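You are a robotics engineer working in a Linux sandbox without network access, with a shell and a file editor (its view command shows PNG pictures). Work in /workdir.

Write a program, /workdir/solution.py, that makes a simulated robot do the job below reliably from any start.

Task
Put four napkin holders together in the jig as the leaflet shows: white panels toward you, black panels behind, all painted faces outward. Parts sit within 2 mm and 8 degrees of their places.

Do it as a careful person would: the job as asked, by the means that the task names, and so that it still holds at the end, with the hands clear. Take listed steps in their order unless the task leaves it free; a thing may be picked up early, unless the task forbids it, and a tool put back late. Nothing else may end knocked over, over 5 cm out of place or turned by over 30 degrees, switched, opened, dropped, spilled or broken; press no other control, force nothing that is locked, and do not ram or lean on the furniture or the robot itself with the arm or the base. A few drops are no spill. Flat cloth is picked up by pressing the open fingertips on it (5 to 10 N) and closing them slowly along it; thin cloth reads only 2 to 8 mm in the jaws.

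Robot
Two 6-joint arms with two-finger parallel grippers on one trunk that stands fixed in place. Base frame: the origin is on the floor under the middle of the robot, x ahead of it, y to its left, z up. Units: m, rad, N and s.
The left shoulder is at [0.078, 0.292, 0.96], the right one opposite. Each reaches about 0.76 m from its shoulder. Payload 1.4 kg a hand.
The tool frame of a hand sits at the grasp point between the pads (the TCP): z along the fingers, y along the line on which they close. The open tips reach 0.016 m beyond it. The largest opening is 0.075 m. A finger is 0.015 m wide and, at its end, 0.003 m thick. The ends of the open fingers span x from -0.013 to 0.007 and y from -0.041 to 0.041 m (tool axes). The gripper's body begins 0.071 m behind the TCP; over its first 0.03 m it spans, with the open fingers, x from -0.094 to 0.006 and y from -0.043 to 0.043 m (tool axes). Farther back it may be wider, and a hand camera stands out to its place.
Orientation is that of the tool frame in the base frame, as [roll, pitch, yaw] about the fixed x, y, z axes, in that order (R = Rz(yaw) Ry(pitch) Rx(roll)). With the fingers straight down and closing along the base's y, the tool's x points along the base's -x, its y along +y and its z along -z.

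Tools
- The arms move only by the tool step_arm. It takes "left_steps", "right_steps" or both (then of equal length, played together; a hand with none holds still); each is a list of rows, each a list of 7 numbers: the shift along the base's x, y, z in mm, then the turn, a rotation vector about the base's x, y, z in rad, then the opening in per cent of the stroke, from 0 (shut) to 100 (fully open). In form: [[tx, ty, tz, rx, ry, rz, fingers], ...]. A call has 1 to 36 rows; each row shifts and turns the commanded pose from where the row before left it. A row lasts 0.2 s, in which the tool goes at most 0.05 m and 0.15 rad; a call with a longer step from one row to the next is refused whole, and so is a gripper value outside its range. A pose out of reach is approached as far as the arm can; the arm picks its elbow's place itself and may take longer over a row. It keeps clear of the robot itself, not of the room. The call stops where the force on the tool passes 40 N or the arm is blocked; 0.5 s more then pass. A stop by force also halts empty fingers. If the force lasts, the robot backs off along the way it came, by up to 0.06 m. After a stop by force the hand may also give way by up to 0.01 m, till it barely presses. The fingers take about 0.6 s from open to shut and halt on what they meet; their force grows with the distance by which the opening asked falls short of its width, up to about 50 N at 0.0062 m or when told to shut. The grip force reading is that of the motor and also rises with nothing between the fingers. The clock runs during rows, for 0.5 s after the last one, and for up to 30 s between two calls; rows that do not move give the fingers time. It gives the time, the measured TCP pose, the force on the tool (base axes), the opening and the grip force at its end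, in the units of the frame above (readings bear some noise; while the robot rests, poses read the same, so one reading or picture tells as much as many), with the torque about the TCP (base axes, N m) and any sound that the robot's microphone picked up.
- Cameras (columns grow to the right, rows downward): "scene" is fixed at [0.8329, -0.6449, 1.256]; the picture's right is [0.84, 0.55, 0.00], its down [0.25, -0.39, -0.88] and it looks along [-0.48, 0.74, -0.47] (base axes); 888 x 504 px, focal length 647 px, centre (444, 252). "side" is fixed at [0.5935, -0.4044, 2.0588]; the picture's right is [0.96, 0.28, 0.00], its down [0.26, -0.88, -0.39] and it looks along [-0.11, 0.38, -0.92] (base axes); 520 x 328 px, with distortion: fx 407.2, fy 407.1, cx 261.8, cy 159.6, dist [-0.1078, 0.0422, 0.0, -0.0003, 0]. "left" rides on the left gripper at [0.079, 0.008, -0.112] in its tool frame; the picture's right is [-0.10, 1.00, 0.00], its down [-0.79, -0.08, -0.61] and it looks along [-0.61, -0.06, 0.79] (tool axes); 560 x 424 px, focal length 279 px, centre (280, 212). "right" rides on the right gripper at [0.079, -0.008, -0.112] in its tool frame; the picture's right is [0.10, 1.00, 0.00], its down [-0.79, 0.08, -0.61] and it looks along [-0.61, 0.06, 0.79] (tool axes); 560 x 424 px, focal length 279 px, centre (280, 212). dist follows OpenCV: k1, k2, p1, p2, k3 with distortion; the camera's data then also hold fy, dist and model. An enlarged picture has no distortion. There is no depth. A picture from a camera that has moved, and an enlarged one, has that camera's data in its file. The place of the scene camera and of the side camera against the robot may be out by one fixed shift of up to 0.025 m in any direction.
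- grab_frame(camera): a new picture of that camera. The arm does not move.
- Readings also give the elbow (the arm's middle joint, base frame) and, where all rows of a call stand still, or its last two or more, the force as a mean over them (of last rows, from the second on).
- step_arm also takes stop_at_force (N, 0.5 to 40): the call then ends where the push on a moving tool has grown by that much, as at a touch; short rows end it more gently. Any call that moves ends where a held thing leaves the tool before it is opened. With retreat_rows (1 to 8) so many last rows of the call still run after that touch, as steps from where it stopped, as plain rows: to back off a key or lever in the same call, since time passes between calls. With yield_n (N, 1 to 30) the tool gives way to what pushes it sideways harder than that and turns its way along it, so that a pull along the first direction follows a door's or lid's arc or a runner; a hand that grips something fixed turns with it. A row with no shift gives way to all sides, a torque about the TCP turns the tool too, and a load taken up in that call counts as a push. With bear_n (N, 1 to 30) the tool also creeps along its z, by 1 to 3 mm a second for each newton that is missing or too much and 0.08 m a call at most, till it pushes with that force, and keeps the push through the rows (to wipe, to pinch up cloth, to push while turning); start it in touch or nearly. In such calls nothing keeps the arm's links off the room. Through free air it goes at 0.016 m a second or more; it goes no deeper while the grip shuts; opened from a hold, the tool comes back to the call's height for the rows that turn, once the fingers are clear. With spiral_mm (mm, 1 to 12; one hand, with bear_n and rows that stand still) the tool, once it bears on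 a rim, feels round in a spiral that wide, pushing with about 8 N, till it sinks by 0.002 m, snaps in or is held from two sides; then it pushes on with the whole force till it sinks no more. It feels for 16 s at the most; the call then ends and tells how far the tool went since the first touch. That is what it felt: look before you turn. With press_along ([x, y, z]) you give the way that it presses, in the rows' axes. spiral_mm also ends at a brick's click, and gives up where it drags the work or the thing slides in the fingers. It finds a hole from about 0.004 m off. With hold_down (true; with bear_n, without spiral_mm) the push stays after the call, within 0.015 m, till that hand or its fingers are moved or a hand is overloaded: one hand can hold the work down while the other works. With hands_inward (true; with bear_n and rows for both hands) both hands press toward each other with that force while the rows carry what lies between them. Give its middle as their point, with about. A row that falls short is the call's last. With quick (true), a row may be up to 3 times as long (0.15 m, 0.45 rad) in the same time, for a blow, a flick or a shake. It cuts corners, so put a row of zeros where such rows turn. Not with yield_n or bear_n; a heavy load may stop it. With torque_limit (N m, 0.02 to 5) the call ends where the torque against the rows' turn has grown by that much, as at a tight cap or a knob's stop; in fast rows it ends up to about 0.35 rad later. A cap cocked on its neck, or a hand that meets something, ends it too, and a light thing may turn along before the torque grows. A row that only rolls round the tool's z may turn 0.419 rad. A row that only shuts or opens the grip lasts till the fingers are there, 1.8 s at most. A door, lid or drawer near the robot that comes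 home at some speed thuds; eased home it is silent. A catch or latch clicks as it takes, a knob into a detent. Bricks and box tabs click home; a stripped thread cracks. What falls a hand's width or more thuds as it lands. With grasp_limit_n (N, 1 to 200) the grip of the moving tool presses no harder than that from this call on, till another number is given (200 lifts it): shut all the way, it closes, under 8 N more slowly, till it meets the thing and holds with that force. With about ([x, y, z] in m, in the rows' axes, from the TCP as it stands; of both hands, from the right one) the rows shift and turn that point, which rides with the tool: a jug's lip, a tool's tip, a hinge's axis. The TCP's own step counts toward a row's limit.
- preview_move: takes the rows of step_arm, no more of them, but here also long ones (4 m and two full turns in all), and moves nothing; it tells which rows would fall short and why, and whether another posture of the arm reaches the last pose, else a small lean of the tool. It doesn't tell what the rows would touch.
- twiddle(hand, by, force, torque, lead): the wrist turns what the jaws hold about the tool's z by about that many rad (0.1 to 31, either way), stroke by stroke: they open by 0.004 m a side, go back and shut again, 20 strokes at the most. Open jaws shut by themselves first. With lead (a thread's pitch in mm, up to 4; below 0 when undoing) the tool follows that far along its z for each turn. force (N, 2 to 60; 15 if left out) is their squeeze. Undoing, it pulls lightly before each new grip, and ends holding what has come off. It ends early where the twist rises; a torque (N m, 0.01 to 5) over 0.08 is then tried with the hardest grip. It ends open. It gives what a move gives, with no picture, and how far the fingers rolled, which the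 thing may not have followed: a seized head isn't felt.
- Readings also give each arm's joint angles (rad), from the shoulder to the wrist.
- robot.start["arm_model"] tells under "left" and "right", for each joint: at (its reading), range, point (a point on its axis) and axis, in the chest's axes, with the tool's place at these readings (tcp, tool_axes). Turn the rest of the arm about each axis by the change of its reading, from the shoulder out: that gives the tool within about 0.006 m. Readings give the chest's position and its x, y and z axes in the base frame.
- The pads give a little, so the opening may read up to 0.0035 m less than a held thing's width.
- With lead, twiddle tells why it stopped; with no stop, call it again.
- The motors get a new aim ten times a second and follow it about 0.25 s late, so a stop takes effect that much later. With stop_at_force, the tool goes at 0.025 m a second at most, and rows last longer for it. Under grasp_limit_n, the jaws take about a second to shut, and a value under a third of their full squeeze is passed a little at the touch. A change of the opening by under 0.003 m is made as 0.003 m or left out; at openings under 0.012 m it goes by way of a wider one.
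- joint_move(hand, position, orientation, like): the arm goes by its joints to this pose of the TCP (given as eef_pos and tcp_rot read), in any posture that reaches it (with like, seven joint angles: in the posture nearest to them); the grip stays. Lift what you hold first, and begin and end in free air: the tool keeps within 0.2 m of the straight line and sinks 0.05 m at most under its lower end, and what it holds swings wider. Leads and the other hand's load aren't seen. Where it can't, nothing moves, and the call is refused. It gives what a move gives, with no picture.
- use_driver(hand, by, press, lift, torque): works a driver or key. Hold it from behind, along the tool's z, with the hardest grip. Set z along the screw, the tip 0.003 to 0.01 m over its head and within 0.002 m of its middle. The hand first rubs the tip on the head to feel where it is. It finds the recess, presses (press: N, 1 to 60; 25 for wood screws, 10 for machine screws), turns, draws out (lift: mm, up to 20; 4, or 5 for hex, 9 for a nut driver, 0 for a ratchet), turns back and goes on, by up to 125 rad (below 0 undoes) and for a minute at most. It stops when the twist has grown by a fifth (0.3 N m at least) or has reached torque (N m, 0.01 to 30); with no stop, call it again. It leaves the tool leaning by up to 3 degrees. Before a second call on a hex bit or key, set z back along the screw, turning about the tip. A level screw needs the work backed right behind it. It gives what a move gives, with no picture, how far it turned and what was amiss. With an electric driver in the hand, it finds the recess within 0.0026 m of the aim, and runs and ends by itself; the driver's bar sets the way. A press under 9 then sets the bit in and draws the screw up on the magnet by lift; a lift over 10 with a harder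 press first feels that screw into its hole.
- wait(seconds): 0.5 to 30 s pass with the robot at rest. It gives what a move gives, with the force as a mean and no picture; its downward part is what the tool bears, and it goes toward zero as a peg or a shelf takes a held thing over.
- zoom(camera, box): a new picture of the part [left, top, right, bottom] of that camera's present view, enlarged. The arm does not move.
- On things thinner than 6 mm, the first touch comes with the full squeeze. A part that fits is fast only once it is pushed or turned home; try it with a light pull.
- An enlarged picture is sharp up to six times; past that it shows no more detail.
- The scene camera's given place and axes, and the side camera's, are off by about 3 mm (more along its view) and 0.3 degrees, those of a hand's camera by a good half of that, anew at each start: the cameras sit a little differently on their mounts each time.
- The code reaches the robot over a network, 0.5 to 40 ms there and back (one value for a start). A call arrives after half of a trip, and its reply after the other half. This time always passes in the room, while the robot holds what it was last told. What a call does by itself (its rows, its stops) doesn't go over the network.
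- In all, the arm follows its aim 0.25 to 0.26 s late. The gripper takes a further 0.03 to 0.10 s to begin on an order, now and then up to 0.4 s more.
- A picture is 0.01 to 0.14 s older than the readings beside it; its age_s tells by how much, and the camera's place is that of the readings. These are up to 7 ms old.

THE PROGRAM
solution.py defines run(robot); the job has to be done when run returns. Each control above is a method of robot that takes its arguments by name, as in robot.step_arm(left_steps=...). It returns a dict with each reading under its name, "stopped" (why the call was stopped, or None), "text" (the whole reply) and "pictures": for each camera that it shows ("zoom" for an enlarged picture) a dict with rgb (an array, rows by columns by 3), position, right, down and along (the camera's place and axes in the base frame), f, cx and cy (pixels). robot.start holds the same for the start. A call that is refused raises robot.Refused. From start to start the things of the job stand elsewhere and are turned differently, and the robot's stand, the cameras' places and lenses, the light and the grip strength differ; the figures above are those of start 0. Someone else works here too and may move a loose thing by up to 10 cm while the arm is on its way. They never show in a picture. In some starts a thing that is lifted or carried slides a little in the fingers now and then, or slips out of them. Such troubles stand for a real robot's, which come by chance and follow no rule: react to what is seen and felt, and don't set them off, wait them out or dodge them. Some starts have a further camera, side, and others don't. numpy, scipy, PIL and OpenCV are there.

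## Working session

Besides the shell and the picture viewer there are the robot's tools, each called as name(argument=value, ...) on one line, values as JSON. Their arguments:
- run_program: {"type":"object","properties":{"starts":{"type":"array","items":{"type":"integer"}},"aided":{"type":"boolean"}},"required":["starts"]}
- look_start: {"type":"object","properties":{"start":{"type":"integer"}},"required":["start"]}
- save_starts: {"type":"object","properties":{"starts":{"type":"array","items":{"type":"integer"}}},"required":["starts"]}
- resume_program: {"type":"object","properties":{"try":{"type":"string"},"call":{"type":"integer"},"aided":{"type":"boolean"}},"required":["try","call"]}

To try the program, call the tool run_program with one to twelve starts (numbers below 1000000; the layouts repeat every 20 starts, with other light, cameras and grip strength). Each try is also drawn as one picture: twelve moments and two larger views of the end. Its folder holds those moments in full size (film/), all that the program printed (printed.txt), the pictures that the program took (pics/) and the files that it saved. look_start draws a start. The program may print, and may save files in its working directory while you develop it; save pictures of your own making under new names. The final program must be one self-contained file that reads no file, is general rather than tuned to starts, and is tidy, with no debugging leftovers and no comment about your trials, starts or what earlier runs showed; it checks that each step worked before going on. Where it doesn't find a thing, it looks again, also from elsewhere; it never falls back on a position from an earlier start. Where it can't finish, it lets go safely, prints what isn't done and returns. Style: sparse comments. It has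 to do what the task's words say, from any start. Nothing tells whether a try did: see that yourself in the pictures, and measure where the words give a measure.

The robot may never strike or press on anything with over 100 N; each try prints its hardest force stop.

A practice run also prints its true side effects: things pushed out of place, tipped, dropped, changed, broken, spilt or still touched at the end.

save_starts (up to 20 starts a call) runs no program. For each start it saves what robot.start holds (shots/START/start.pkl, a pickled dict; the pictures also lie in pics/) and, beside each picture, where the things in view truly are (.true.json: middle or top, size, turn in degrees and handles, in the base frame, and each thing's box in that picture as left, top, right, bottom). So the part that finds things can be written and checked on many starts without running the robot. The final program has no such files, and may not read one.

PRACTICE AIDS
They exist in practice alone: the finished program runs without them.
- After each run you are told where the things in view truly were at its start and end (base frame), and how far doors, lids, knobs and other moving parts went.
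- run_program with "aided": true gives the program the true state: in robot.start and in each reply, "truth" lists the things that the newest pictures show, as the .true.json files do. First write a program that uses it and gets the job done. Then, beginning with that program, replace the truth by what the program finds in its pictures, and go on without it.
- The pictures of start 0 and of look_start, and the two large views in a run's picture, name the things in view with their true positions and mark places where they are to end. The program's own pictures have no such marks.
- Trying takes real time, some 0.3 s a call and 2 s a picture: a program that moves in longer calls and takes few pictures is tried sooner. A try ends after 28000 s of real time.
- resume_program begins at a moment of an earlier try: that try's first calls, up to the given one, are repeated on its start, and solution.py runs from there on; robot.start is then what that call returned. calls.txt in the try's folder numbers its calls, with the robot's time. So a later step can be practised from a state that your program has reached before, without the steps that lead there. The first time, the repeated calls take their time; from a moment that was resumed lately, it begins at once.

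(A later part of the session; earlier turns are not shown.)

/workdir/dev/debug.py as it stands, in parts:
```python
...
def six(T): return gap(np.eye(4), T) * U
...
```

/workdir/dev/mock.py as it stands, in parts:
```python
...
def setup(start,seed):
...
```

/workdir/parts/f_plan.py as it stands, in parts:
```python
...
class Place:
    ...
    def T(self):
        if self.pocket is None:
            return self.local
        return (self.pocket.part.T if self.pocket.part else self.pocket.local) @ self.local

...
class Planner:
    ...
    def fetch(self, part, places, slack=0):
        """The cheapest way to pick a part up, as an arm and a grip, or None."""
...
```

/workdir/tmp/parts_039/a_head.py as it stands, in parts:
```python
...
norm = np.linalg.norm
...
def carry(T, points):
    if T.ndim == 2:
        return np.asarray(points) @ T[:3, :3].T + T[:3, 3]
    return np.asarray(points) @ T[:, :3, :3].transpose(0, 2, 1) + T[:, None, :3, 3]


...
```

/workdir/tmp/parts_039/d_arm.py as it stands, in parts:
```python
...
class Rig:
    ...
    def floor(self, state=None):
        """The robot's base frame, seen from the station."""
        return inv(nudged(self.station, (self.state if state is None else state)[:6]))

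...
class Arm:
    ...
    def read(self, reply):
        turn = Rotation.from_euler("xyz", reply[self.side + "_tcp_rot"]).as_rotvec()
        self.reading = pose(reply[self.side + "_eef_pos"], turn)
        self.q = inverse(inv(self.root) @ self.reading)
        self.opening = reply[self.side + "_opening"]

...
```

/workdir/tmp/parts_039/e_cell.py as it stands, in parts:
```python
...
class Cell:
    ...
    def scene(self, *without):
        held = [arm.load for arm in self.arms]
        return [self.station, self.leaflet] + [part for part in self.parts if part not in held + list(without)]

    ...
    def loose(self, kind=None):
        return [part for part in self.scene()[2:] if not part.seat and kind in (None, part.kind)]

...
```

```bash
cd /workdir; time python3 dev/t_push.py
```

```text
start128 124 [342.  77.  19.] d0.711 - ('r', 'draw', 'tip', array([357.,  46.,  19.]), 'slant 45', 'end', array([337.,  47.,  19.]), 'up 0.91', 'd0.683', 'value 118') 0.6s
start128 176 [348.  68.  17.] d0.708 - ('r', 'draw', 'tip', array([360.,  43.,  19.]), 'slant 49', 'end', array([372., -70.,   8.]), 'up 1.00', 'd0.607', 'value 2') 1.0s
start128 261 [345.   6.  19.] d0.653 - ('r', 'push', 'tip', array([374., -49.,   5.]), 'slant 29', 'end', array([340.,  20.,  19.]), 'up 0.97', 'd0.662', 'value 116') 1.5s
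start128 276 [341.   1.  20.] d0.646 - ('r', 'push', 'tip', array([365., -56.,   5.]), 'slant 26', 'end', array([337.,  15.,  20.]), 'up 0.96', 'd0.656', 'value 116') 1.6s
start132 143 [446. -41.  15.] d0.698 - ('r', 'push', 'tip', array([386., -41.,  21.]), 'slant 46', 'end', array([476., -42.,   6.]), 'up 1.00', 'd0.719', 'value 102') 2.3s
start132 209 [450. -77.  15.] d0.675 - ('r', 'push', 'tip', array([389., -70.,  18.]), 'slant 48', 'end', array([480., -77.,   5.]), 'up 1.00', 'd0.698', 'value 100') 2.2s
start132 230 [445. -81.  15.] d0.669 - ('r', 'push', 'tip', array([426., -52.,  21.]), 'slant 49', 'end', array([ 462., -105.,    6.]), 'up 1.00', 'd0.666', 'value 3') 2.7s
start135 143 [429. -91.  17.] d0.650 - ('r', 'push', 'tip', array([373., -64.,  24.]), 'slant 47', 'end', array([ 470., -108.,    6.]), 'up 1.00', 'd0.669', 'value 97') 2.9s
start135 169 [ 421. -102.   15.] d0.637 - ('r', 'push', 'tip', array([368., -72.,  11.]), 'slant 42', 'end', array([ 462., -121.,    6.]), 'up 1.00', 'd0.656', 'value 96') 2.3s
start131 92 [397.  40.  17.] d0.724 - ('r', 'draw', 'tip', array([378.,  19.,  17.]), 'slant 44', 'end', array([380., -58.,  17.]), 'up 0.96', 'd0.637', 'value 1') 1.3s
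start131 110 [-73. 124.   5.] d0.466 - ('l', 'draw', 'tip', array([-67., 125.,   8.]), 'slant 14', 'end', array([-45., 134.,   6.]), 'up 1.00', 'd0.496', 'value 0') 7.7s
start129 62 [133.  47.  22.] d0.608 - ('l', 'draw', 'tip', array([125.,  22.,  27.]), 'slant 35', 'end', array([105.,  37.,  22.]), 'up 1.00', 'd0.590', 'value 1') 17.0s
start134 133 [467. -17.   5.] d0.703 - ('r', 'draw', 'tip', array([447., -40.,  11.]), 'slant 48', 'end', array([ 442., -155.,    6.]), 'up 1.00', 'd0.580', 'value 1') 2.5s
start119 219 [451.  18.  14.] d0.741 - ('r', 'draw', 'tip', array([447., -10.,  21.]), 'slant 59', 'end', array([434., -80.,   9.]), 'up 1.00', 'd0.659', 'value 96') 0.7s
start111 102 [397.  41.  16.] d0.723 - ('r', 'draw', 'tip', array([407.,  16.,  25.]), 'slant 48', 'end', array([380., -58.,  16.]), 'up 0.96', 'd0.636', 'value 1') 1.4s
start122 181 [425. -71.  19.] d0.641 - ('r', 'push', 'tip', array([382., -28.,  23.]), 'slant 42', 'end', array([ 469., -112.,    6.]), 'up 1.00', 'd0.647', 'value 95') 2.4s
start121 193 [-200.  121.    8.] d0.549 - ('l', 'draw', 'tip', array([-228.,  136.,   15.]), 'slant 57', 'end', array([-340.,  121.,    6.]), 'up 1.00', 'd0.570', 'value 2') 4.6s
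start103 165 [-188. -166.    6.] d0.294 - ('l', 'draw', 'tip', array([-195., -160.,    8.]), 'slant 5', 'end', array([-160., -155.,    6.]), 'up 1.00', 'd0.320', 'value 0') 6.3s
start107 355 [-363.  137.    5.] d0.593 - ('l', 'push', 'tip', array([-420.,  160.,    1.]), 'slant 24', 'end', array([-349.,  131.,    6.]), 'up 1.00', 'd0.594', 'value 89') 5.3s
real	1m6.987s
user	1m30.013s
sys	0m2.086s
```

```bash
cd /workdir && cat dev/lib.py dev/t_stats.py dev/main_t.py dev/debug.py
```

```text
import glob, json, pickle, sys, time, os
for f in sorted(glob.glob('/workdir/parts/*.py')): exec(open(f).read())
from PIL import Image
np.set_printoptions(precision=2, suppress=True, linewidth=170)
U = np.repeat([1000, 1 / DEG], 3)
def six(T): return gap(np.eye(4), T) * U
def picture(path):
    p = json.load(open(path[:-4] + '.json')); p['rgb'] = np.array(Image.open(path).convert('RGB')); return p
class Fake:
    def __init__(s, start): s.start = pickle.load(open(f'/workdir/shots/{start}/start.pkl', 'rb'))
class Loader(pickle.Unpickler):
    def persistent_load(self, k): return None if k == "robot" else globals()[k]
def _noview(d):
    v = View.__new__(View); v.__dict__.update(d); v.covers = []; v.rgb = np.zeros((v.size[1], v.size[0], 3), np.float32); return v
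def checkpoint(path): return Loader(open(path, 'rb')).load()[0]
def replay(cell, arm, path, locate=True):
    v = View(picture(path)); q = inverse(inv(arm.root) @ v.stated @ inv(inv(arm.reading0) @ arm.lens.stated)); cell.rig.moved(arm, q - arm.q); arm.q = q
    cell.shoot = lambda *a: v; cell.sync()
    return arm.locate() if locate else arm.place_view(v)
def prepare(cell, start):
    s = Fake(start % 20).start
    for arm in cell.arms: arm.reading0 = pose(s[arm.side + '_eef_pos'], Rotation.from_euler('xyz', s[arm.side + '_tcp_rot']).as_rotvec())
@functools.cache
def pic_index(run):
    fs = sorted(glob.glob(f'{run}/pics/*.json')); fs = [f for f in fs if 'true' not in f]
    js = [json.load(open(f)) for f in fs]
    return fs, np.array([[*j['position'], *j['along'], *j['right'], j['f'] / 1e3, j['cx'] / 1e3, j['cy'] / 1e3] for j in js])
def load_fit(run, n):
    views, covers, body, T, scene, prior, share, count = Loader(open(f'{run}/f{n:04d}.pkl', 'rb')).load()
    fs, keys = pic_index(run)
    for v, c in zip(views, covers):
        v.covers = c; d = abs(keys - np.r_[v.stated[:3, 3], v.stated[:3, 2], v.stated[:3, 0], v.f / 1e3, (v.centre + .5) / 1e3]).max(1)
        if d.min() < 3e-4: v.file = fs[d.argmin()]; v.rgb = View(picture(v.file[:-5] + '.png')).rgb
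        else: print('no picture', v.name, d.min())
    return views, body, T, scene, prior, share, count
def wire(view, bodies, scene):
    im = np.clip(view.rgb[..., ::-1], 0, 255).astype(np.uint8).copy()
    for b, col in zip(bodies, [(0, 255, 255), (0, 0, 255), (255, 255, 0), (255, 0, 255)] * 9):
        p, _ = outline(view, b, 4)
        if len(p):
            for x in view.project(p[view.shows(p, scene, .4 * MM)])[0]: cv2.circle(im, tuple(np.rint(x * 16).astype(int)), 12, col, -1, cv2.LINE_AA, 4)
    return im
def pics_by_call(run):
    import re
    names = sorted({n for n in re.findall(r"\b([lrs]\d+z?)\b", open(f'{run}/log.txt').read())}, key=lambda n: int(n.strip('lrsz')))
    fs = [f for f in sorted(glob.glob(f'{run}/pics/*.png'), key=lambda f: int(os.path.basename(f).split('_')[0])) if not os.path.basename(f).startswith('000')]
    eye = json.load(open(glob.glob(f'{run}/pics/*_scene.json')[0]))['position']
    names = [n for n in names if n[0] != 's']; fs = [f for f in fs if norm(np.subtract(json.load(open(f[:-4] + '.json'))['position'], eye)) > .01]
    assert len(names) == len(fs), (len(names), len(fs))
    return dict(zip(names, fs))
def prepare(cell, start):
    s = Fake(start % 20).start
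    for arm in cell.arms: arm.nominal = inv(pose(s[arm.side + '_eef_pos'], Rotation.from_euler('xyz', s[arm.side + '_tcp_rot']).as_rotvec())) @ View(s['pictures'][arm.side]).stated
def replay(cell, arm, path, locate=True):
    v = View(picture(path)); q = inverse(inv(arm.root) @ v.stated @ inv(arm.nominal)); cell.rig.moved(arm, q - arm.q); arm.q = q
    cell.shoot = lambda *a: v; cell.sync()
    return arm.locate() if locate else arm.place_view(v)
def draw(view, targets, scene, spacing=5):
    im = np.clip(view.rgb[..., ::-1], 0, 255).astype(np.uint8).copy(); im = cv2.resize(im, None, fx=3, fy=3, interpolation=cv2.INTER_CUBIC)
    e = Edges(view, targets, scene, 3, spacing)
    if len(e.points):
        for p, a, b in zip(e.pixels, *e.peaks()):
            cv2.circle(im, tuple(np.rint((p * 3 + 1) * 16).astype(int)), 32, (255, 255, 0) if b > .3 and abs(a) < 1 else (255, 0, 0) if b > .3 else (0, 0, 255), -1, cv2.LINE_AA, 4)
    return im
def crop(im, view, body, size=480):
    c = view.project(carry(body.T, body.corners).mean(0))[0] * 3; x, y = np.clip(c - size / 2, 0, np.array(im.shape[1::-1]) - size).astype(int)
    return im[y:y + size, x:x + size]
def renew(cell):
    for b in cell.parts: b.solids = SHAPES[b.kind]
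    cell.station.solids = station_solids()
import re,glob,sys,numpy as np
from scipy.spatial.transform import Rotation as R
def arr(s): return np.array([float(x) for x in re.findall(r'-?\d+\.?\d*',s)])
for run in sorted(sum((glob.glob('runs/'+p+'*') for p in sys.argv[2:]),[])):
    try: L=[l for l in open(run+'/log.txt') if ' cam ' not in l and ' fit ' not in l]
    except: continue
    for i,l in enumerate(L):
        if 'CHOOSE base' not in l: continue
        T=arr(re.search(r'base \[(.*?)\]',l)[1]); tilt=np.degrees(np.arccos(R.from_rotvec(np.radians(T[3:])).as_matrix()[2,2]))
        j=next((k for k in range(i+1,len(L)) if re.search('CHOOSE|INSERT|LAY_DOWN|HAND_OVER|SETBACK',L[k])),None)
        if j is None: continue
        if l.strip().endswith('None'):
            if 'd' not in sys.argv[1]: continue
            mv=[x for x in L[i:j] if ' cmd ' in x]; 
            k=[n for n,x in enumerate(mv) if re.search(r'cmd \[ *-?0?\.\d* +-?0?\.\d* +(29|3\d)\.',x)]
            if not k: print(run[5:],l.split()[1],'drag aborted',L[j].strip()[:60]); continue
            c=arr(re.search(r'cmd \[(.*?)\]',mv[k[0]-1])[1])
            T2=arr(re.search(r'base \[(.*?)\]',L[j])[1]) if 'CHOOSE base' in L[j] else T*np.nan
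            print(run[5:],l.split()[1],'DRAG at',T[:3].round(),'tilt %.0f'%tilt,'cmd',c[:3].round(),'moved',(T2-T)[:2].round())
        elif 'g' in sys.argv[1]:
            g=arr(re.search(r"array\(\[(.*?)\]",l)[1]); M=R.from_rotvec(np.radians(g[3:])).as_matrix()
            cant=np.degrees(np.arcsin(abs(M[2,1]))); 
            res=L[j].split(None,2)[2].strip()[:45]
            if cant>1 or abs(g[0])>30 or 'SETB' in res: print(run[5:],l.split()[1],'GRIP at',T[:3].round(),'tilt %.0f'%tilt,'x %.0f cant %.0f slant %.0f'%(g[0],cant,np.degrees(np.arccos(abs(M[2,2])))),res)
def run(robot):
    DUMP["fits"]=DUMPALL; ROBOT[0]=robot
    t=time.process_time()
    job=restore(STATE) if STATE else Job(robot); cell=job.cell
    try:
        if not STATE: cell.survey()
        job.work()
        print("DONE")
    except Setback as e: print("GAVE UP",e)
    except Exception: traceback.print_exc()
    if cell.rig: job.leave()
    print("cpu %.0f"%(time.process_time()-t), "setbacks:", SETBACKS)
DUMPALL=True

# ---- dev only
import pickle, time, sys, traceback
np.set_printoptions(precision=2, suppress=True, linewidth=170)
U = np.repeat([1000, 1 / DEG], 3)
LOG = open("log.txt", "w"); CLOCK = [0, 0]; NPIC = [0]; DUMP = dict(fits=False)
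SETBACKS = []
def log(*a):
    if a[0] == "SETBACK": SETBACKS.append("c%d %s" % (CLOCK[1], str(a[1])[:60]))
    print("%6.1f c%d" % tuple(CLOCK), *a, file=LOG, flush=True)
def six(T): return gap(np.eye(4), T) * U
def draw(view, targets, scene):
    im = np.clip(view.rgb[..., ::-1], 0, 255).astype(np.uint8).copy()
    e = Edges(view, targets, scene, 3, 7)
    if len(e.points):
        for p, a, b in zip(e.pixels, *e.peaks()):
            cv2.circle(im, tuple(np.rint(p * 16).astype(int)), 16, (255, 255, 0) if b > .3 and abs(a) < 1 else (0, 0, 255), -1, cv2.LINE_AA, 4)
    if view.covers:
        g = np.stack(np.meshgrid(np.arange(0, view.size[0], 4.), np.arange(0, view.size[1], 4.)), -1)
        for c in cv2.findContours((view.cast(g, view.covers)[2] >= 0).astype(np.uint8), cv2.RETR_LIST, cv2.CHAIN_APPROX_SIMPLE)[0]:
            cv2.polylines(im, [(c * 4).astype(np.int32)], True, (255, 0, 255), 1)
    return im
def dump(view, targets, scene, tag=""):
    NPIC[0] += 1; cv2.imwrite("o%03d.jpg" % NPIC[0], draw(view, targets, scene)); return "o%03d" % NPIC[0]
_fit_camera, _fit_body, _note, _shoot = fit_camera, fit_body, Cell.note, Cell.shoot
def fit_camera(view, targets, scene, prior):
    views = [view]; T = view.T; r = _fit_camera(view, targets, scene, prior)
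    log("  cam", views[0].name, "%.2f %d" % (r.share, r.count), gap(T, views[0].T) * U, dump(views[0], targets, scene) if DUMP["fits"] or r.share < .5 else ""); return r
def fit_body(views, body, scene, prior):
    T = body.T; r = _fit_body(views, body, scene, prior); sc = scene if body in scene else scene + [body]
    if hasattr(body, "kind"):
        with open("f%04d.pkl" % (NPIC[0] + 1), "wb") as f: _P(f).dump((views, [v.covers for v in views], body, T, scene, prior, r.share, r.count))
    log("  fit", getattr(body, "kind", "-"), [v.name for v in views], "%.2f %d" % (r.share, r.count), "moved", gap(T, body.T) * U, "at", six(body.T), *([dump(v, [body], sc) for v in views] if DUMP["fits"] else [])); return r
def note(self, reply):
    CLOCK[0] = reply["time_s"]; CLOCK[1] += 1; self.reply = reply; _note(self, reply)
    if reply["stopped"]: log("  STOP", reply["stopped"][:150])
def shoot(self, camera, box=None):
    CLOCK[1] += 1; v = _shoot(self, camera, box); v.name = camera[0] + str(CLOCK[1]) + ("z" if box is not None else ""); return v
Cell.note, Cell.shoot, View.name = note, shoot, "start"
_step = Arm.step
def step(self, rows, **o):
    T = self.tool if self.cell.rig else np.eye(4); rows = np.array(rows); r = _step(self, rows, **o); R = self.cell.rig.floor()[:3, :3] if self.cell.rig else np.eye(3); p = self.cell.reply
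    log(" ", self.side[0], len(rows), "cmd", (np.kron(np.eye(2), R) @ rows.sum(0) * U).round(1), "got", (gap(T, self.tool if self.cell.rig else T) * U).round(1), "F", (R @ p[self.side + "_ft_force"]).round(), "open %.1f" % (self.opening * 1e3), o or ""); return r
Arm.step = step
def _step2(self, rows, **o):
    r = step(self, rows, **o)
    if "bear_n" in o: log("  TEXT", self.cell.reply["text"].split("time_s")[0][:330].replace("\n", " "), "...", self.cell.reply["text"][-200:].replace("\n", " "))
    return r
Arm.step = _step2
class _P(pickle.Pickler):
    def persistent_id(self, o):
        if (isinstance(o, type) or o is _noview) and globals().get(o.__name__) is o and o.__module__ == View.__module__: return o.__name__
        return "robot" if o is ROBOT[0] else None
    def reducer_override(self, o):
        if isinstance(o, View): return (_noview, ({k: v for k, v in o.__dict__.items() if k not in ("rgb", "covers")},))
        return NotImplemented
def _noview(d):
    v = View.__new__(View); v.__dict__.update(d); v.covers = []; v.rgb = np.zeros((v.size[1], v.size[0], 3), np.float32); return v
class _U(pickle.Unpickler):
    def persistent_load(self, k): return ROBOT[0] if k == "robot" else globals()[k]
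ROBOT = [None]
def checkpoint(job):
    reply = job.cell.__dict__.pop("reply", None)
    with open("k%04d.pkl" % CLOCK[1], "wb") as f: _P(f).dump((job, list(CLOCK)))
    job.cell.reply = reply; log("CHECKPOINT")
def restore(text):
    import base64, io, zlib
    job, CLOCK[:] = _U(io.BytesIO(zlib.decompress(base64.b64decode(text)))).load(); job.cell.__dict__.setdefault("hints", 0 * job.cell.unseen)
    job.walls = [p for p in job.places if p.pocket]
    for p in job.places: p.__dict__.setdefault("rightings", 0)
    return job
def _wrap(cls, name):
    f = getattr(cls, name)
    def g(self, *a, **k):
        checkpoint(self); log(name.upper(), *[getattr(x, "side", getattr(x, "kind", "")) for x in a]); return f(self, *a, **k)
    setattr(cls, name, g)
for _n in ("pick", "insert", "hand_over", "lay_down", "drag", "inspect", "right"):
    if hasattr(Job, _n): _wrap(Job, _n)
```

```bash
cd /workdir && python3 dev/t_stats.py d 03; cat parts/c_vision.py | sed -n 1,239p
```

```text
031_start111 c102 DRAG at [397.  41.  16.] tilt 16 cmd [-29. -98.  -2.] moved [-0.  0.]
031_start111 c119 DRAG at [397.  41.  18.] tilt 16 cmd [-29. -98.  -3.] moved [-1. -1.]
031_start111 c135 DRAG at [396.  40.  17.] tilt 15 cmd [-24. -68.  -3.] moved [-469.   84.]
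031_start111 c148 DRAG at [-73. 124.   6.] tilt 0 cmd [15. 13.  7.] moved [463. -78.]
031_start111 c166 DRAG at [390.  46.  16.] tilt 14 cmd [-24. -70.  -4.] moved [-454.   83.]
031_start111 c181 DRAG at [-65. 129.   6.] tilt 2 cmd [19.  7.  6.] moved [13.  7.]
031_start111 c228 DRAG at [390.  46.  16.] tilt 14 cmd [ -35. -140.   -3.] moved [-1. -0.]
031_start111 c246 DRAG at [389.  46.  15.] tilt 14 cmd [ -35. -140.   -3.] moved [-0.  1.]
031_start111 c265 DRAG at [389.  47.  15.] tilt 14 cmd [ -35. -138.   -4.] moved [-1. -1.]
031_start119 c219 DRAG at [451.  18.  14.] tilt 11 cmd [ -30. -103.    5.] moved [3. 0.]
031_start119 c242 DRAG at [454.  18.  14.] tilt 11 cmd [ -30. -103.    4.] moved [ 2. -2.]
031_start119 c256 DRAG at [456.  17.  14.] tilt 11 cmd [  11. -143.    4.] moved [ 1. -5.]
031_start119 c270 DRAG at [457.  12.   6.] tilt 2 cmd [  10. -142.    2.] moved [   9. -130.]
031_start119 c285 DRAG at [ 466. -118.    6.] tilt 0 cmd [-32. -40.   1.] moved [-24. -31.]
031_start119 c300 DRAG at [ 442. -149.    5.] tilt 0 cmd [-203.   -2.   -0.] moved [-184.   -4.]
034_start101 c154 drag aborted 325.5 c164 SETBACK a base part is no longer where it was
034_start101 c174 drag aborted 380.8 c184 SETBACK a base part is no longer where it was
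034_start101 c193 DRAG at [-200.  122.    7.] tilt 2 cmd [40. 12.  1.] moved [1. 9.]
034_start101 c210 DRAG at [-199.  131.    8.] tilt 4 cmd [-144.   13.    3.] moved [-141.   20.]
034_start103 c165 DRAG at [-188. -166.    6.] tilt 0 cmd [18.  7.  6.] moved [5. 3.]
034_start103 c184 DRAG at [-183. -163.    6.] tilt 0 cmd [18.  7.  8.] moved [5. 4.]
034_start107 c355 DRAG at [-363.  137.    5.] tilt 0 cmd [-144.  -10.    1.] moved [-133.    0.]
034_start107 c379 drag aborted 624.6 c383 CHOOSE base [-494.09  133.06    5.42   -0.01    0
034_start107 c383 drag aborted 658.8 c392 CHOOSE base [-495.2   138.02    5.36    0.13    0
034_start107 c392 DRAG at [-495.  138.    5.] tilt 0 cmd [-24. -45.   1.] moved [-14. -34.]
035_start121 c193 drag aborted 549.6 c201 SETBACK a base part is no longer where it was
035_start121 c208 drag aborted 602.0 c215 SETBACK a base part is no longer where it was
035_start121 c221 DRAG at [-200.  122.    7.] tilt 3 cmd [-197.   17.   -4.] moved [-176.   14.]
035_start122 c181 DRAG at [425. -71.  19.] tilt 13 cmd [ -2. -61.  -3.] moved [ -1. -19.]
035_start122 c198 DRAG at [424. -90.  18.] tilt 15 cmd [-140.  -58.   -1.] moved [-90. -62.]
039_start128 c124 DRAG at [342.  77.  19.] tilt 24 cmd [ 29. -37.  -3.] moved [ 5. -7.]
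039_start128 c144 DRAG at [348.  69.  17.] tilt 20 cmd [  37. -186.    1.] moved [-0. -1.]
039_start128 c165 DRAG at [348.  68.  17.] tilt 21 cmd [ 23. -99.  -3.] moved [ 0. -1.]
039_start128 c176 DRAG at [348.  68.  17.] tilt 20 cmd [  34. -187.    0.] moved [ 1. -4.]
039_start128 c194 DRAG at [349.  64.  17.] tilt 19 cmd [  35. -187.    0.] moved [-0. -1.]
039_start128 c208 DRAG at [349.  63.  17.] tilt 19 cmd [  35. -187.   -1.] moved [ 6. -5.]
039_start128 c224 DRAG at [354.  59.  16.] tilt 17 cmd [   7. -137.    4.] moved [-0. -3.]
039_start128 c241 DRAG at [354.  56.  15.] tilt 17 cmd [   7. -137.    7.] moved [ -9. -49.]
039_start128 c261 DRAG at [345.   6.  19.] tilt 14 cmd [-20. -43.   4.] moved [-4. -5.]
039_start129 c62 DRAG at [133.  47.  22.] tilt 0 cmd [-50. -16.   1.] moved [-14.  -4.]
039_start131 c92 DRAG at [397.  40.  17.] tilt 15 cmd [  -5. -101.    4.] moved [-470.   84.]
039_start131 c110 DRAG at [-73. 124.   5.] tilt 1 cmd [19.  7.  7.] moved [14.  5.]
039_start131 c125 DRAG at [-59. 129.   6.] tilt 0 cmd [-10.  17.   6.] moved [-3.  9.]
039_start132 c143 DRAG at [446. -41.  15.] tilt 10 cmd [ -17. -110.   -0.] moved [-2. -6.]
039_start132 c164 DRAG at [443. -47.  15.] tilt 11 cmd [ -16. -110.    2.] moved [-0. -7.]
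039_start132 c179 DRAG at [443. -54.  16.] tilt 11 cmd [-11. -81.   1.] moved [  5. -11.]
039_start132 c193 DRAG at [448. -65.  15.] tilt 10 cmd [-12. -81.  -1.] moved [  2. -12.]
039_start132 c209 DRAG at [450. -77.  15.] tilt 10 cmd [-20. -23.   1.] moved [-5. -4.]
039_start134 c133 DRAG at [467. -17.   5.] tilt 0 cmd [ -27. -100.    0.] moved [-22. -87.]
039_start135 c143 DRAG at [429. -91.  17.] tilt 14 cmd [-186.  -72.   -0.] moved [ -8. -12.]
039_start135 c165 drag aborted 289.9 c169 CHOOSE base [ 421.29 -101.91   14.63   -7.02  -31
039_start135 c169 DRAG at [ 421. -102.   15.] tilt 23 cmd [-133.  -45.    6.] moved [-1. -1.]
039_start135 c181 DRAG at [ 421. -103.   15.] tilt 23 cmd [-133.  -45.    6.] moved [-1. -1.]
039_start135 c196 drag aborted 364.6 c200 CHOOSE base [ 419.68 -102.96   14.27   -6.56  -30
039_start135 c200 DRAG at [ 420. -103.   14.] tilt 22 cmd [-133.  -45.    6.] moved [-2. -1.]
039_start135 c213 DRAG at [ 418. -104.   14.] tilt 17 cmd [-138.  -55.   -4.] moved [ 0. -4.]
039_start135 c228 DRAG at [ 418. -108.   15.] tilt 16 cmd [-138.  -55.   -4.] moved [-0.  0.]
039_start135 c243 drag aborted 468.3 c247 CHOOSE base [ 418.73 -106.67   13.16   -5.28  -26
039_start135 c247 DRAG at [ 419. -107.   13.] tilt 20 cmd [-137.  -55.   -0.] moved [-129.  -46.]

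# ---------------------------------------------------------------- fitting shapes to pictures

HUES = np.float32(2.2 * np.eye(3) - 0.5)


class View:
    """A picture, its lens and the camera's pose."""

    def __init__(self, picture):
        self.rgb = np.ascontiguousarray(picture["rgb"][..., :3], np.float32)
        self.size = np.array(self.rgb.shape[1::-1])
        self.f = picture["f"]
        self.centre = np.array([picture["cx"], picture["cy"]]) - 0.5
        axes = np.array([picture[k] for k in ("right", "down", "along")]).T
        self.stated = pose(picture["position"], Rotation.from_matrix(axes).as_rotvec())
        self.T = self.stated
        self.covers = []

    def project(self, points):
        local = (np.asarray(points) - self.T[:3, 3]) @ self.T[:3, :3]
        depth = local[..., 2]
        return self.centre + self.f * local[..., :2] / np.maximum(depth, 1e-3)[..., None], depth

    def rays(self, pixels):
        flat = (pixels - self.centre) / self.f
        return flat @ self.T[:3, :2].T + self.T[:3, 2]

    def box(self, points, least=100):
        """The part of the picture, in its own proportions, that holds these points."""
        pixels = np.clip(self.project(points)[0], 0, self.size)
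        extent = self.size * np.clip((np.ptp(pixels, axis=0) / self.size).max() * 1.15, least / self.size[0], 1)
        corner = np.clip((pixels.min(0) + pixels.max(0) - extent) / 2, 0, self.size - extent)
        return np.r_[corner, corner + extent]

    def holds(self, pixels, margin=0):
        return np.all((pixels >= margin) & (pixels <= self.size - 1 - margin), axis=-1)

    def sample(self, pixels, blur=0.0):
        image = cv2.GaussianBlur(self.rgb, (0, 0), blur) if blur else self.rgb
        return cv2.remap(image, pixels.astype(np.float32), None, cv2.INTER_LINEAR, borderMode=cv2.BORDER_REPLICATE)

    def cast(self, pixels, bodies):
        """Depth, colour and index of the body that each pixel meets first."""
        flat = pixels.reshape(-1, 2)
        rays = self.rays(flat)
        depth = np.where(rays[:, 2] < 0, self.T[2, 3] / np.maximum(-rays[:, 2], 1e-9), 1e9)
        colour = np.tile(np.float32(GREEN), (len(flat), 1))
        owner = np.full(len(flat), -1)
        for index, body in enumerate(bodies):
            eye = carry(inv(body.T), self.T[:3, 3])
            for solid in body.solids:
                corners, ahead = self.project(carry(body.T, solid.corners))
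                if ahead.max() <= 0:
                    continue
                near = np.arange(len(flat))
                if ahead.min() > 1e-3:
                    low, high = corners.min(0), corners.max(0)
                    if np.any(high < -50) or np.any(low > self.size + 50):
                        continue
                    x, y = flat.T
                    near = np.flatnonzero((x >= low[0]) & (x <= high[0]) & (y >= low[1]) & (y <= high[1]))
                normals = body.T[:3, :3] @ solid.normals.T
                slope = rays[near] @ normals
                reach = (solid.offsets - solid.normals @ eye) / np.where(slope == 0, 1e-12, slope)
                entry = np.where(slope < 0, reach, -np.inf)
                first = entry.max(1)
                hit = (first > 0) & (first < depth[near]) & (first <= np.where(slope >= 0, reach, np.inf).min(1))
                depth[near[hit]] = first[hit]
                light = SHADE + (1 - SHADE) * np.maximum(normals[2, :, None], 0)
                colour[near[hit]] = (light * solid.colours)[entry[hit].argmax(1)]
                owner[near[hit]] = index
        shape = pixels.shape[:-1]
        return depth.reshape(shape), colour.reshape(*shape, 3), owner.reshape(shape)

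    def shows(self, points, bodies, slack=1 * MM):
        pixels, depth = self.project(points)
        free = self.cast(pixels, bodies + self.covers)[0] > depth - slack
        return free & self.holds(pixels) & (depth > 0.02)


def outline(view, body, spacing):
    """Points on the edges of a body that face the camera, and the edges' directions."""
    points, tangents = [np.zeros((0, 3))], [np.zeros((0, 3))]
    eye = carry(inv(body.T), view.T[:3, 3])
    for solid in body.solids:
        if not len(solid.edges):
            continue
        facing = solid.normals @ eye > solid.offsets
        edges = solid.edges[facing[solid.edges[:, 2]] | facing[solid.edges[:, 3]]]
        corners = carry(body.T, solid.corners)
        pixels, depth = view.project(corners)
        for a, b in edges[:, :2]:
            length = min(norm(pixels[a] - pixels[b]), 3000)
            if max(depth[a], depth[b]) > 0.02 and length > 7:
                count = max(1, round(length / spacing))
                share = (np.arange(count) + 0.5) / count
                points.append(corners[a] + share[:, None] * (corners[b] - corners[a]))
                tangents.append(np.tile(corners[b] - corners[a], (count, 1)))
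    return np.vstack(points), np.vstack(tangents)


class Edges:
    """Visible edge points of some bodies, with how well the picture matches at each sideways slip."""

    def __init__(self, view, targets, scene, reach, spacing=9):
        self.view = view
        step = max(0.5, reach / 20)
        found = [outline(view, body, spacing) for body in targets]
        points, tangents = (np.vstack(part) for part in zip(*found))
        seen = view.shows(points, scene, 0.4 * MM) & view.holds(view.project(points)[0], 5)
        points, tangents = points[seen], tangents[seen]
        pixels = view.project(points)[0]
        along = view.project(points + 1e-4 * tangents / norm(tangents, axis=1)[:, None])[0] - pixels
        along /= norm(along, axis=1)[:, None] + 1e-12
        across = along[:, ::-1] * [1, -1]

        window = np.hanning(18)[1:-1]
        line = pixels[:, None] + across[:, None] * (np.arange(-8, 9) * step)[:, None]
        _, colour, owner = view.cast(line, scene + view.covers)
        expected = np.diff(gaussian_filter1d(colour @ HUES, 1.6, axis=1, mode="nearest"), axis=1)
        power = np.einsum("nkc,k->n", expected ** 2, window)
        keep = (power > 150) & np.all(owner < len(scene), axis=1)
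        self.points, self.pixels, self.across = points[keep], pixels[keep], across[keep]

        count = int(np.ceil(reach / step))
        self.step, self.slips = step, np.arange(-count, count + 1) * step
        self.match = self.strength = np.zeros((0, len(self.slips)))
        if not keep.any():
            return
        line = self.pixels[:, None] + self.across[:, None] * (np.arange(-8 - count, 9 + count) * step)[:, None]
        sideways = along[keep][:, None] * 2
        profile = view.sample(np.vstack([line - sideways, line, line + sideways]), 1.2 * step)
        profile = np.diff(profile.reshape(3, *line.shape[:2], 3).mean(0) @ HUES, axis=1)
        frames = np.lib.stride_tricks.sliding_window_view(profile, 16, axis=1)
        unit = expected[keep] * window[:, None] / np.sqrt(power[keep])[:, None, None]
        self.strength = np.einsum("nsck,nkc->ns", frames, unit)
        energy = np.einsum("nsck,k->ns", frames ** 2, window)
        self.match = self.strength / np.sqrt(energy + 12 + 0.02 * power[keep, None])

    def jacobian(self, pivot):
        """Sideways slip of each point, in pixels, for a nudge about the pivot."""
        view = self.view
        depth = view.project(self.points)[1]
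        axial = np.einsum("nk,nk->n", self.across, self.pixels - view.centre)
        pull = (view.f * self.across @ view.T[:3, :2].T - axial[:, None] * view.T[:3, 2]) / depth[:, None]
        return np.hstack([pull, np.cross(self.points - pivot, pull)])

    def peaks(self):
        """The best slip of each point and its weight."""
        middle = self.strength[:, 1:-1]
        summit = (middle >= self.strength[:, :-2]) & (middle > self.strength[:, 2:])
        merit = np.where(summit, self.match[:, 1:-1] - 0.2 * (self.slips[1:-1] / self.slips[-1]) ** 2, -1)
        best = merit.argmax(1) + 1
        rows = np.arange(len(best))
        low, top, high = (self.strength[rows, best + k] for k in (-1, 0, 1))
        fine = np.clip(0.5 * (high - low) / np.maximum(2 * top - low - high, 1e-9), -0.5, 0.5)
        weight = np.clip((self.match[rows, best] - 0.4) / 0.4, 0, 1) * summit[rows, best - 1]
        return self.slips[best] + fine * self.step, weight


def vote(sets, pivot, prior):
    """The nudge within the prior that most edge points agree on."""
    root = np.linalg.cholesky(prior + 1e-14 * np.eye(6))
    J = np.vstack([e.jacobian(pivot) / e.step for e in sets]) @ root
    table = np.vstack([np.clip(e.match, 0, None) ** 2 for e in sets])
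    table = np.pad(table, ((0, 0), (1, 1)))
    pick = np.linspace(0, len(J) - 1, min(len(J), 300)).astype(int)
    J, table = np.float32(J[pick]), table[pick]
    _, gains, axes = np.linalg.svd(J / math.sqrt(len(J)), full_matrices=False)
    middles = np.arange(len(J)) * table.shape[1] + table.shape[1] // 2

    def best(tries, width, count):
        wide = np.float32(gaussian_filter1d(maximum_filter1d(table, width, axis=1), width / 3, axis=1))
        slips = np.clip(np.rint(np.float32(tries) @ J.T), -(table.shape[1] // 2), table.shape[1] // 2)
        score = wide.ravel()[slips.astype(np.int32) + middles].mean(1) - 0.002 * (tries ** 2).sum(1)
        return tries[np.argsort(-score)[:count]]

    count = int(np.clip(40 * np.prod(np.maximum(gains, 1)), 1000, 20000))
    tries = best(random.normal(size=(count, 6)) * np.minimum(1.3, gains) @ axes, 5, 60)
    for width in (5, 5, 3, 3, 3, 3, 1, 1, 1):
        jitter = random.normal(size=(15 * len(tries), 6)) * np.minimum(0.7, 0.25 * (width + 0.5) / gains) @ axes
        tries = best(np.vstack([tries, np.repeat(tries, 15, axis=0) + jitter]), width, 20 + 8 * width)
    return root @ tries[0]


class Fit:
    """Outcome of a fit: how many of the visible edge points agree, and what they pin down."""

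    def __init__(self, count=0, total=0, information=None):
        self.count, self.total, self.share, self.information = count, total, count / max(total, 1), information


def fit(views, targets, scene, mover, put, prior, spacing):
    """Align the targets' edges with the pictures by giving the mover, a body or a view, new poses through put."""
    start, sense = mover.T, -1 if mover in views else 1
    sets = [Edges(view, targets, scene, 2, 2 * spacing) for view in views]
    J = np.vstack([e.jacobian(start[:3, 3]) for e in sets])
    if len(J) < 6:
        return Fit()
    doubt = np.percentile(np.sqrt(np.einsum("ni,ij,nj->n", J, prior, J)), 80)
    for scale in (1, 0.3):
        if doubt * scale > (1.5 if scale == 1 else 2.5):
            sets = [Edges(view, targets, scene, np.clip(3 * doubt * scale, 8, 70), 1.3 * spacing) for view in views]
            if sum(len(e.points) for e in sets) < 6:
                return Fit()
            put(nudged(mover.T, sense * vote(sets, mover.T[:3, 3], prior * scale ** 2)))
    stiffness = inv(prior)
    for reach in (8, 5, 3) if doubt > 6 else (5, 3):
        sets = [Edges(view, targets, scene, reach, spacing) for view in views]
        J = sense * np.vstack([e.jacobian(mover.T[:3, 3]) for e in sets])
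        if len(J) < 6:
            return Fit()
        slip, merit = (np.concatenate(part) for part in zip(*(e.peaks() for e in sets)))
        step = np.zeros(6)
        for width in np.geomspace(reach / 2, 0.5, 8):
            weight = merit / (1 + ((slip - J @ step) / width) ** 2) ** 2
            weight /= 0.5 ** 2 + weight.sum() * 0.06 ** 2
            information = J.T @ (J * weight[:, None])
            step = np.linalg.solve(information + stiffness, J.T @ (weight * slip) - stiffness @ gap(start, mover.T))
        put(nudged(mover.T, step))
    good = (abs(slip - J @ step) < np.maximum(1.0, 0.2 * MM * norm(J[:, :3], axis=1))) & (merit > 0.3)
    return Fit(good.sum(), len(good), information)


def fit_body(views, body, scene, prior):
    scene = scene if body in scene else scene + [body]
    return fit(views, [body], scene, body, lambda T: setattr(body, "T", T), prior, 6)


def fit_camera(view, targets, scene, prior):
    """Correct the camera's pose. What rides with the camera goes along."""
    def put(T):
        for cover in view.covers:
            if cover.rides:
                cover.T = T @ inv(view.T) @ cover.T
        view.T = T

    return fit([view], targets, scene, view, put, prior, 9)
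```

```bash
cd /workdir && cat dev/t_bases.py | head -30; python3 dev/t_bases.py 2>&1 | head -70
```

```text
from t_plan import *
for s in range(20):
    s,c=world(f'/workdir/tmp/w_start{s}/world.pkl');P=Planner(c);pk=[Place('base',shift(x,y,.0177)) for y in(.046,-.046) for x in(-.064,.064)]
    for p in c.loose('base'):
        o=P.fetch(p,pk)
        if not o or o[0]>2: print(s,six(p.T).round(0),o and ('%.1f'%o[0],o[1].side,gs(o[2])))
Traceback (most recent call last):
  File "/workdir/dev/t_bases.py", line 3, in <module>
    s,c=world(f'/workdir/tmp/w_start{s}/world.pkl');P=Planner(c);pk=[Place('base',shift(x,y,.0177)) for y in(.046,-.046) for x in(-.064,.064)]
                                                                     ~~~~~^^^^^^^^^^^^^^^^^^^^^^^^^
TypeError: Place.__init__() missing 1 required positional argument: 'T'
```

```bash
cd /workdir && cat dev/mock.py; cat dev/mockall.sh
```

```text
"""Kinematic dry run of the whole job from true layouts."""
exec(open('dev/lib.py').read())
import traceback, collections
V=os.environ.get('V'); LEANP=float(os.environ.get('LEANP',0))
def log(*a):
    if V and a[0] in('CHOOSE','HOLD','SETBACK'): print('   ',*a)
    if a[0]=='SETBACK': EV.append('!'+str(a[1])[:40])
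class Robot:
    class Refused(Exception): pass
    def wait(s,seconds): return s.step_arm()
    def __init__(s,start):
        s.start=Fake(start).start; s.hold={}; s.t=0
        s.T={h:pose(s.start[h+'_eef_pos'],Rotation.from_euler('xyz',s.start[h+'_tcp_rot']).as_rotvec()) for h in('left','right')}; s.o={'left':.075,'right':.075}
    def step_arm(s,**k):
        for h in s.T:
            for r in k.get(h+'_steps',[]):
                assert norm(r[:3])<=50 and norm(r[3:6])<=.15,r
                s.T[h]=nudged(s.T[h],np.r_[np.array(r[:3])*MM,r[3:6]]); s.o[h]=r[6]*.00075; s.t+=.2
        s.t+=.5; out={'stopped':None}
        for h in s.T: out.update({h+'_eef_pos':s.T[h][:3,3],h+'_tcp_rot':Rotation.from_matrix(s.T[h][:3,:3]).as_euler('xyz'),h+'_opening':max(s.o[h],s.hold.get(h,0))})
        return out
class Dummy: placed=True
Arm.locate=lambda s,b=None:Dummy(); Arm.shoot=lambda s,b=None:Dummy()
def refit(self,part,views,priors,others=()):
    if part not in [a.load for a in self.arms]:
        for p in JOB.places:
            if p.kind==part.kind and not p.part:
                for T in p.variants():
                    if amiss(T,part.T)<.008: part.T=T
        if part.seat and part.kind!='base' and random.uniform()<LEANP: part.T=nudged(part.seat.T,np.r_[0,0,0,.08,0,0])
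    return True
Cell.refit=refit; Cell.ground=lambda *a:None; Cell.forget=lambda *a:None
_clasp=Job.clasp
def clasp(self,arm,part,width): self.cell.robot.hold[arm.side]=width-.001; _clasp(self,arm,part,width)
Job.clasp=clasp
def wrap(n,f):
    def g(self,*a):
        if len(EV)>90: raise RuntimeError('loop')
        if V and n=='drag': print('   drag',six(a[0].T).round())
        EV.append(n[0]+(a[0].side[0].upper() if hasattr(a[0],'side') else '')); 
        for arm in self.cell.arms:
            if not arm.load: self.cell.robot.hold[arm.side]=0
        return f(self,*a)
    setattr(Job,n,g)
for n in('pick','insert','hand_over','lay_down','drag','right'): wrap(n,getattr(Job,n))
def setup(start,seed):
    global JOB,EV,random
    random=np.random.default_rng(seed); EV=[]
    w=pickle.load(open(f'tmp/lay_{start}.pkl','rb'))
    JOB=job=Job(Robot(start)); cell=job.cell; cell.rig=Rig(w['station'],False)
    for arm in cell.arms: cell.rig.state[arm.block][:9]=random.normal(size=9)*np.r_[.8,.6,.6,2.8,1.6,2.2,.3,.3,.3]*DEG+np.r_[[0]*6,.2,.5,.6]*DEG
    if seed>=20: cell.rig.state[:2]=random.normal(size=2)*.007
    cell.leaflet=Body(leaflet_solids(),w['leaflet']); cell.parts+=[Part('base',T) for T in w['bases']]
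    return job
if __name__=='__main__':
  for a in sys.argv[1:]:
    job=setup(int(a)%20,int(a)); t=time.time(); r='ok'
    try: job.work()
    except Setback as e: r='GAVE UP'
    except Exception: traceback.print_exc(); r='CRASH'
    print(a,r,'%.0fs sim %.0f'%(time.time()-t,job.cell.robot.t),' '.join(EV).replace('iL','iL|').replace('iR','iR|').replace('| ','|')[:330],flush=True)
#!/bin/bash
# dev/mockall.sh first last
cd /workdir; m=$(( ($1+$2)/2 ))
(OMP_NUM_THREADS=1 python3 dev/mock.py $(seq $1 $m) > tmp/m1.txt 2>&1 & OMP_NUM_THREADS=1 python3 dev/mock.py $(seq $((m+1)) $2) > tmp/m2.txt 2>&1; wait)
cat tmp/m1.txt tmp/m2.txt | grep -E "^[0-9]+ |Error" | cut -c1-${3:-220}
```

```bash
cd /workdir && cat > dev/t_lay2.py <<'E'
import sys; sys.argv=sys.argv[:1]
exec(open('dev/mock.py').read().split("if __name__")[0])
for s in range(20):
    job=setup(s,s); cell=job.cell; out=[]
    for p in cell.loose('base'):
        d=min(norm((cell.rig.floor() @ a.root - p.T)[:2, 3]) for a in cell.arms); f=job.plan.fetch(p,job.steps[0])
        out.append('%s(%4.0f,%4.0f,%2.0f) t%2.0f d%.2f'%('  ' if f else '**',*six(p.T)[:3],np.degrees(np.arccos(abs(p.T[2,2]))),d))
    print('%2d'%s,' '.join(out),flush=True)
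E
python3 dev/t_lay2.py
```

```text
 0   (-299, 143, 6) t 0 d0.33   ( -97,  49,22) t 0 d0.38   (  98,  -9,22) t 0 d0.54   ( 266,-157, 6) t 0 d0.50
 1   ( -87, -53,22) t 0 d0.36 **(-201, 124, 6) t 0 d0.56   ( 240,-154, 6) t 0 d0.35   (  64,  48,22) t 0 d0.46
 2   (-105,  59,22) t 0 d0.40   (-295, 131, 6) t 0 d0.30   ( 279,-154, 6) t 0 d0.50 **( 425, -72,19) t14 d0.66
 3   (-101,-130,16) t10 d0.37   (-371, 109,14) t10 d0.24   (  52, -50,22) t 0 d0.49   ( 194,-159, 6) t 0 d0.45
 4   ( -86, -49,22) t 0 d0.39   (-364, 144, 6) t 0 d0.28   (  81, -32,21) t 4 d0.52   ( 274,-163, 6) t 0 d0.49
 5   (-308, 138, 6) t 0 d0.27   (-375,  46,21) t 0 d0.16   (  55,  14,22) t 0 d0.49   ( 259,-165, 6) t 0 d0.45
 6   (-400, 127, 6) t 0 d0.25   (-375,  47,21) t 0 d0.18   ( 349, -70,19) t11 d0.61   ( 164,-140, 6) t 0 d0.45
 7 **(-363, 138, 6) t 0 d0.59   (-375,  47,21) t 0 d0.50   ( 458, -50,14) t10 d0.58   ( 393, 126,14) t 9 d0.66
 8   ( -80,-101,20) t16 d0.34   (-316, 130, 6) t 0 d0.26   (  40, -28,22) t 0 d0.47 **( 343,  77,20) t24 d0.70
 9   (-339, 139, 6) t 0 d0.28   ( -83, -21,22) t 0 d0.40 **( 134,  47,22) t 0 d0.61   ( 122,-165, 6) t 0 d0.41
10   ( -74, 105,19) t17 d0.45   (-114,  -1,22) t 0 d0.37   ( 221,-155, 6) t 0 d0.46   ( 350,-105,13) t18 d0.58
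11 **( -73, 124, 6) t 0 d0.46   (-333, 116,15) t10 d0.26 **( 397,  40,17) t16 d0.73   ( 122, -84,22) t 0 d0.48
12   (-113,-155, 6) t 0 d0.36   (-375,  47,21) t 0 d0.18 **( 447, -42,15) t11 d0.70   ( 149,-171, 6) t 0 d0.41
13   (-111, 106,19) t15 d0.37   (-366, 122, 7) t 2 d0.28   ( 372,-124, 8) t 2 d0.56   (  93, -43,22) t 0 d0.48
14   ( -64, -51,22) t 0 d0.32   (-369, 138, 6) t 0 d0.30 **( 467, -17, 6) t 0 d0.70   (  97, -17,22) t 0 d0.49
15   ( -93,-101,20) t16 d0.38   ( -50,  52,22) t 0 d0.45 **( 427, -91,18) t14 d0.65   ( 260,-154, 6) t 0 d0.49
16   (-134, -17,22) t 0 d0.32   (-304, 126, 6) t 0 d0.31   (  77,-160, 6) t 0 d0.43   (  45, -35,22) t 0 d0.48
17   (-123,-154, 6) t 0 d0.25   (-299, 140, 6) t 0 d0.31   ( 266,-138, 6) t 0 d0.49   ( 404,   3,19) t15 d0.68
18   (-375, -45,21) t 0 d0.42 **(-288, 159, 6) t 0 d0.63   ( 460, -71,14) t 9 d0.57   (  85,  35,22) t 0 d0.45
19   ( -74,  26,22) t 0 d0.42   (-375,  47,21) t 0 d0.18   ( 103, -68,22) t 0 d0.49 **( 453,  18,14) t11 d0.74
```

```bash
cd /workdir && cat > dev/t_top.py <<'E'
import sys; ARG=sys.argv[1:]; sys.argv=sys.argv[:1]
exec(open('dev/mock.py').read().split("if __name__")[0])
def top(cell,part,marks=(),S=2.0,c=(0.39,-0.01),W=520,H=640):
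    im=np.full((H,W,3),235,np.uint8)
    px=lambda p:np.rint(np.stack([(p[...,0]-c[0])*1000*S+W/2,H/2-(p[...,1]-c[1])*1000*S],-1)).astype(np.int32)
    for b in cell.scene():
        for s in b.solids:
            P=carry(b.T,s.corners); h=cv2.convexHull(px(P)); col=(0,0,220) if b is part else (90,90,90)
            cv2.polylines(im,[h],True,col,1,cv2.LINE_AA)
    for p in carry(part.top,np.array([(1,1,0),(-1,1,0),(-1,-1,0),(1,-1,0)])*part.half): cv2.putText(im,'%.0f'%(p[2]*1e3),tuple(px(p)),0,.5,(200,0,0),1,cv2.LINE_AA)
    for a in cell.arms:
        r=(cell.rig.floor()@a.root)[:3,3]
        for d in(.6,.65,.7,.75):
            t=np.linspace(0,6.3,600); cv2.polylines(im,[px(r+d*np.c_[np.cos(t),np.sin(t),0*t])],False,(0,170,0),1,cv2.LINE_AA)
    for a,b in marks: cv2.arrowedLine(im,tuple(px(a)),tuple(px(b)),(255,0,255),2,cv2.LINE_AA)
    return im
if __name__=='__main__':
  ims=[]
  for s in map(int,ARG):
    job=setup(s,s); cell=job.cell; p=max(cell.loose('base'),key=lambda p:p.T[0,3]); im=top(cell,p); cv2.putText(im,str(s),(10,30),0,1,(0,0,0),2); ims.append(im)
  cv2.imwrite('v/m.png',np.vstack([np.hstack(ims[:3]),np.hstack(ims[3:6])]))
E
python3 dev/t_top.py 2 8 11 12 15 19
```

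```text
(no output)
```

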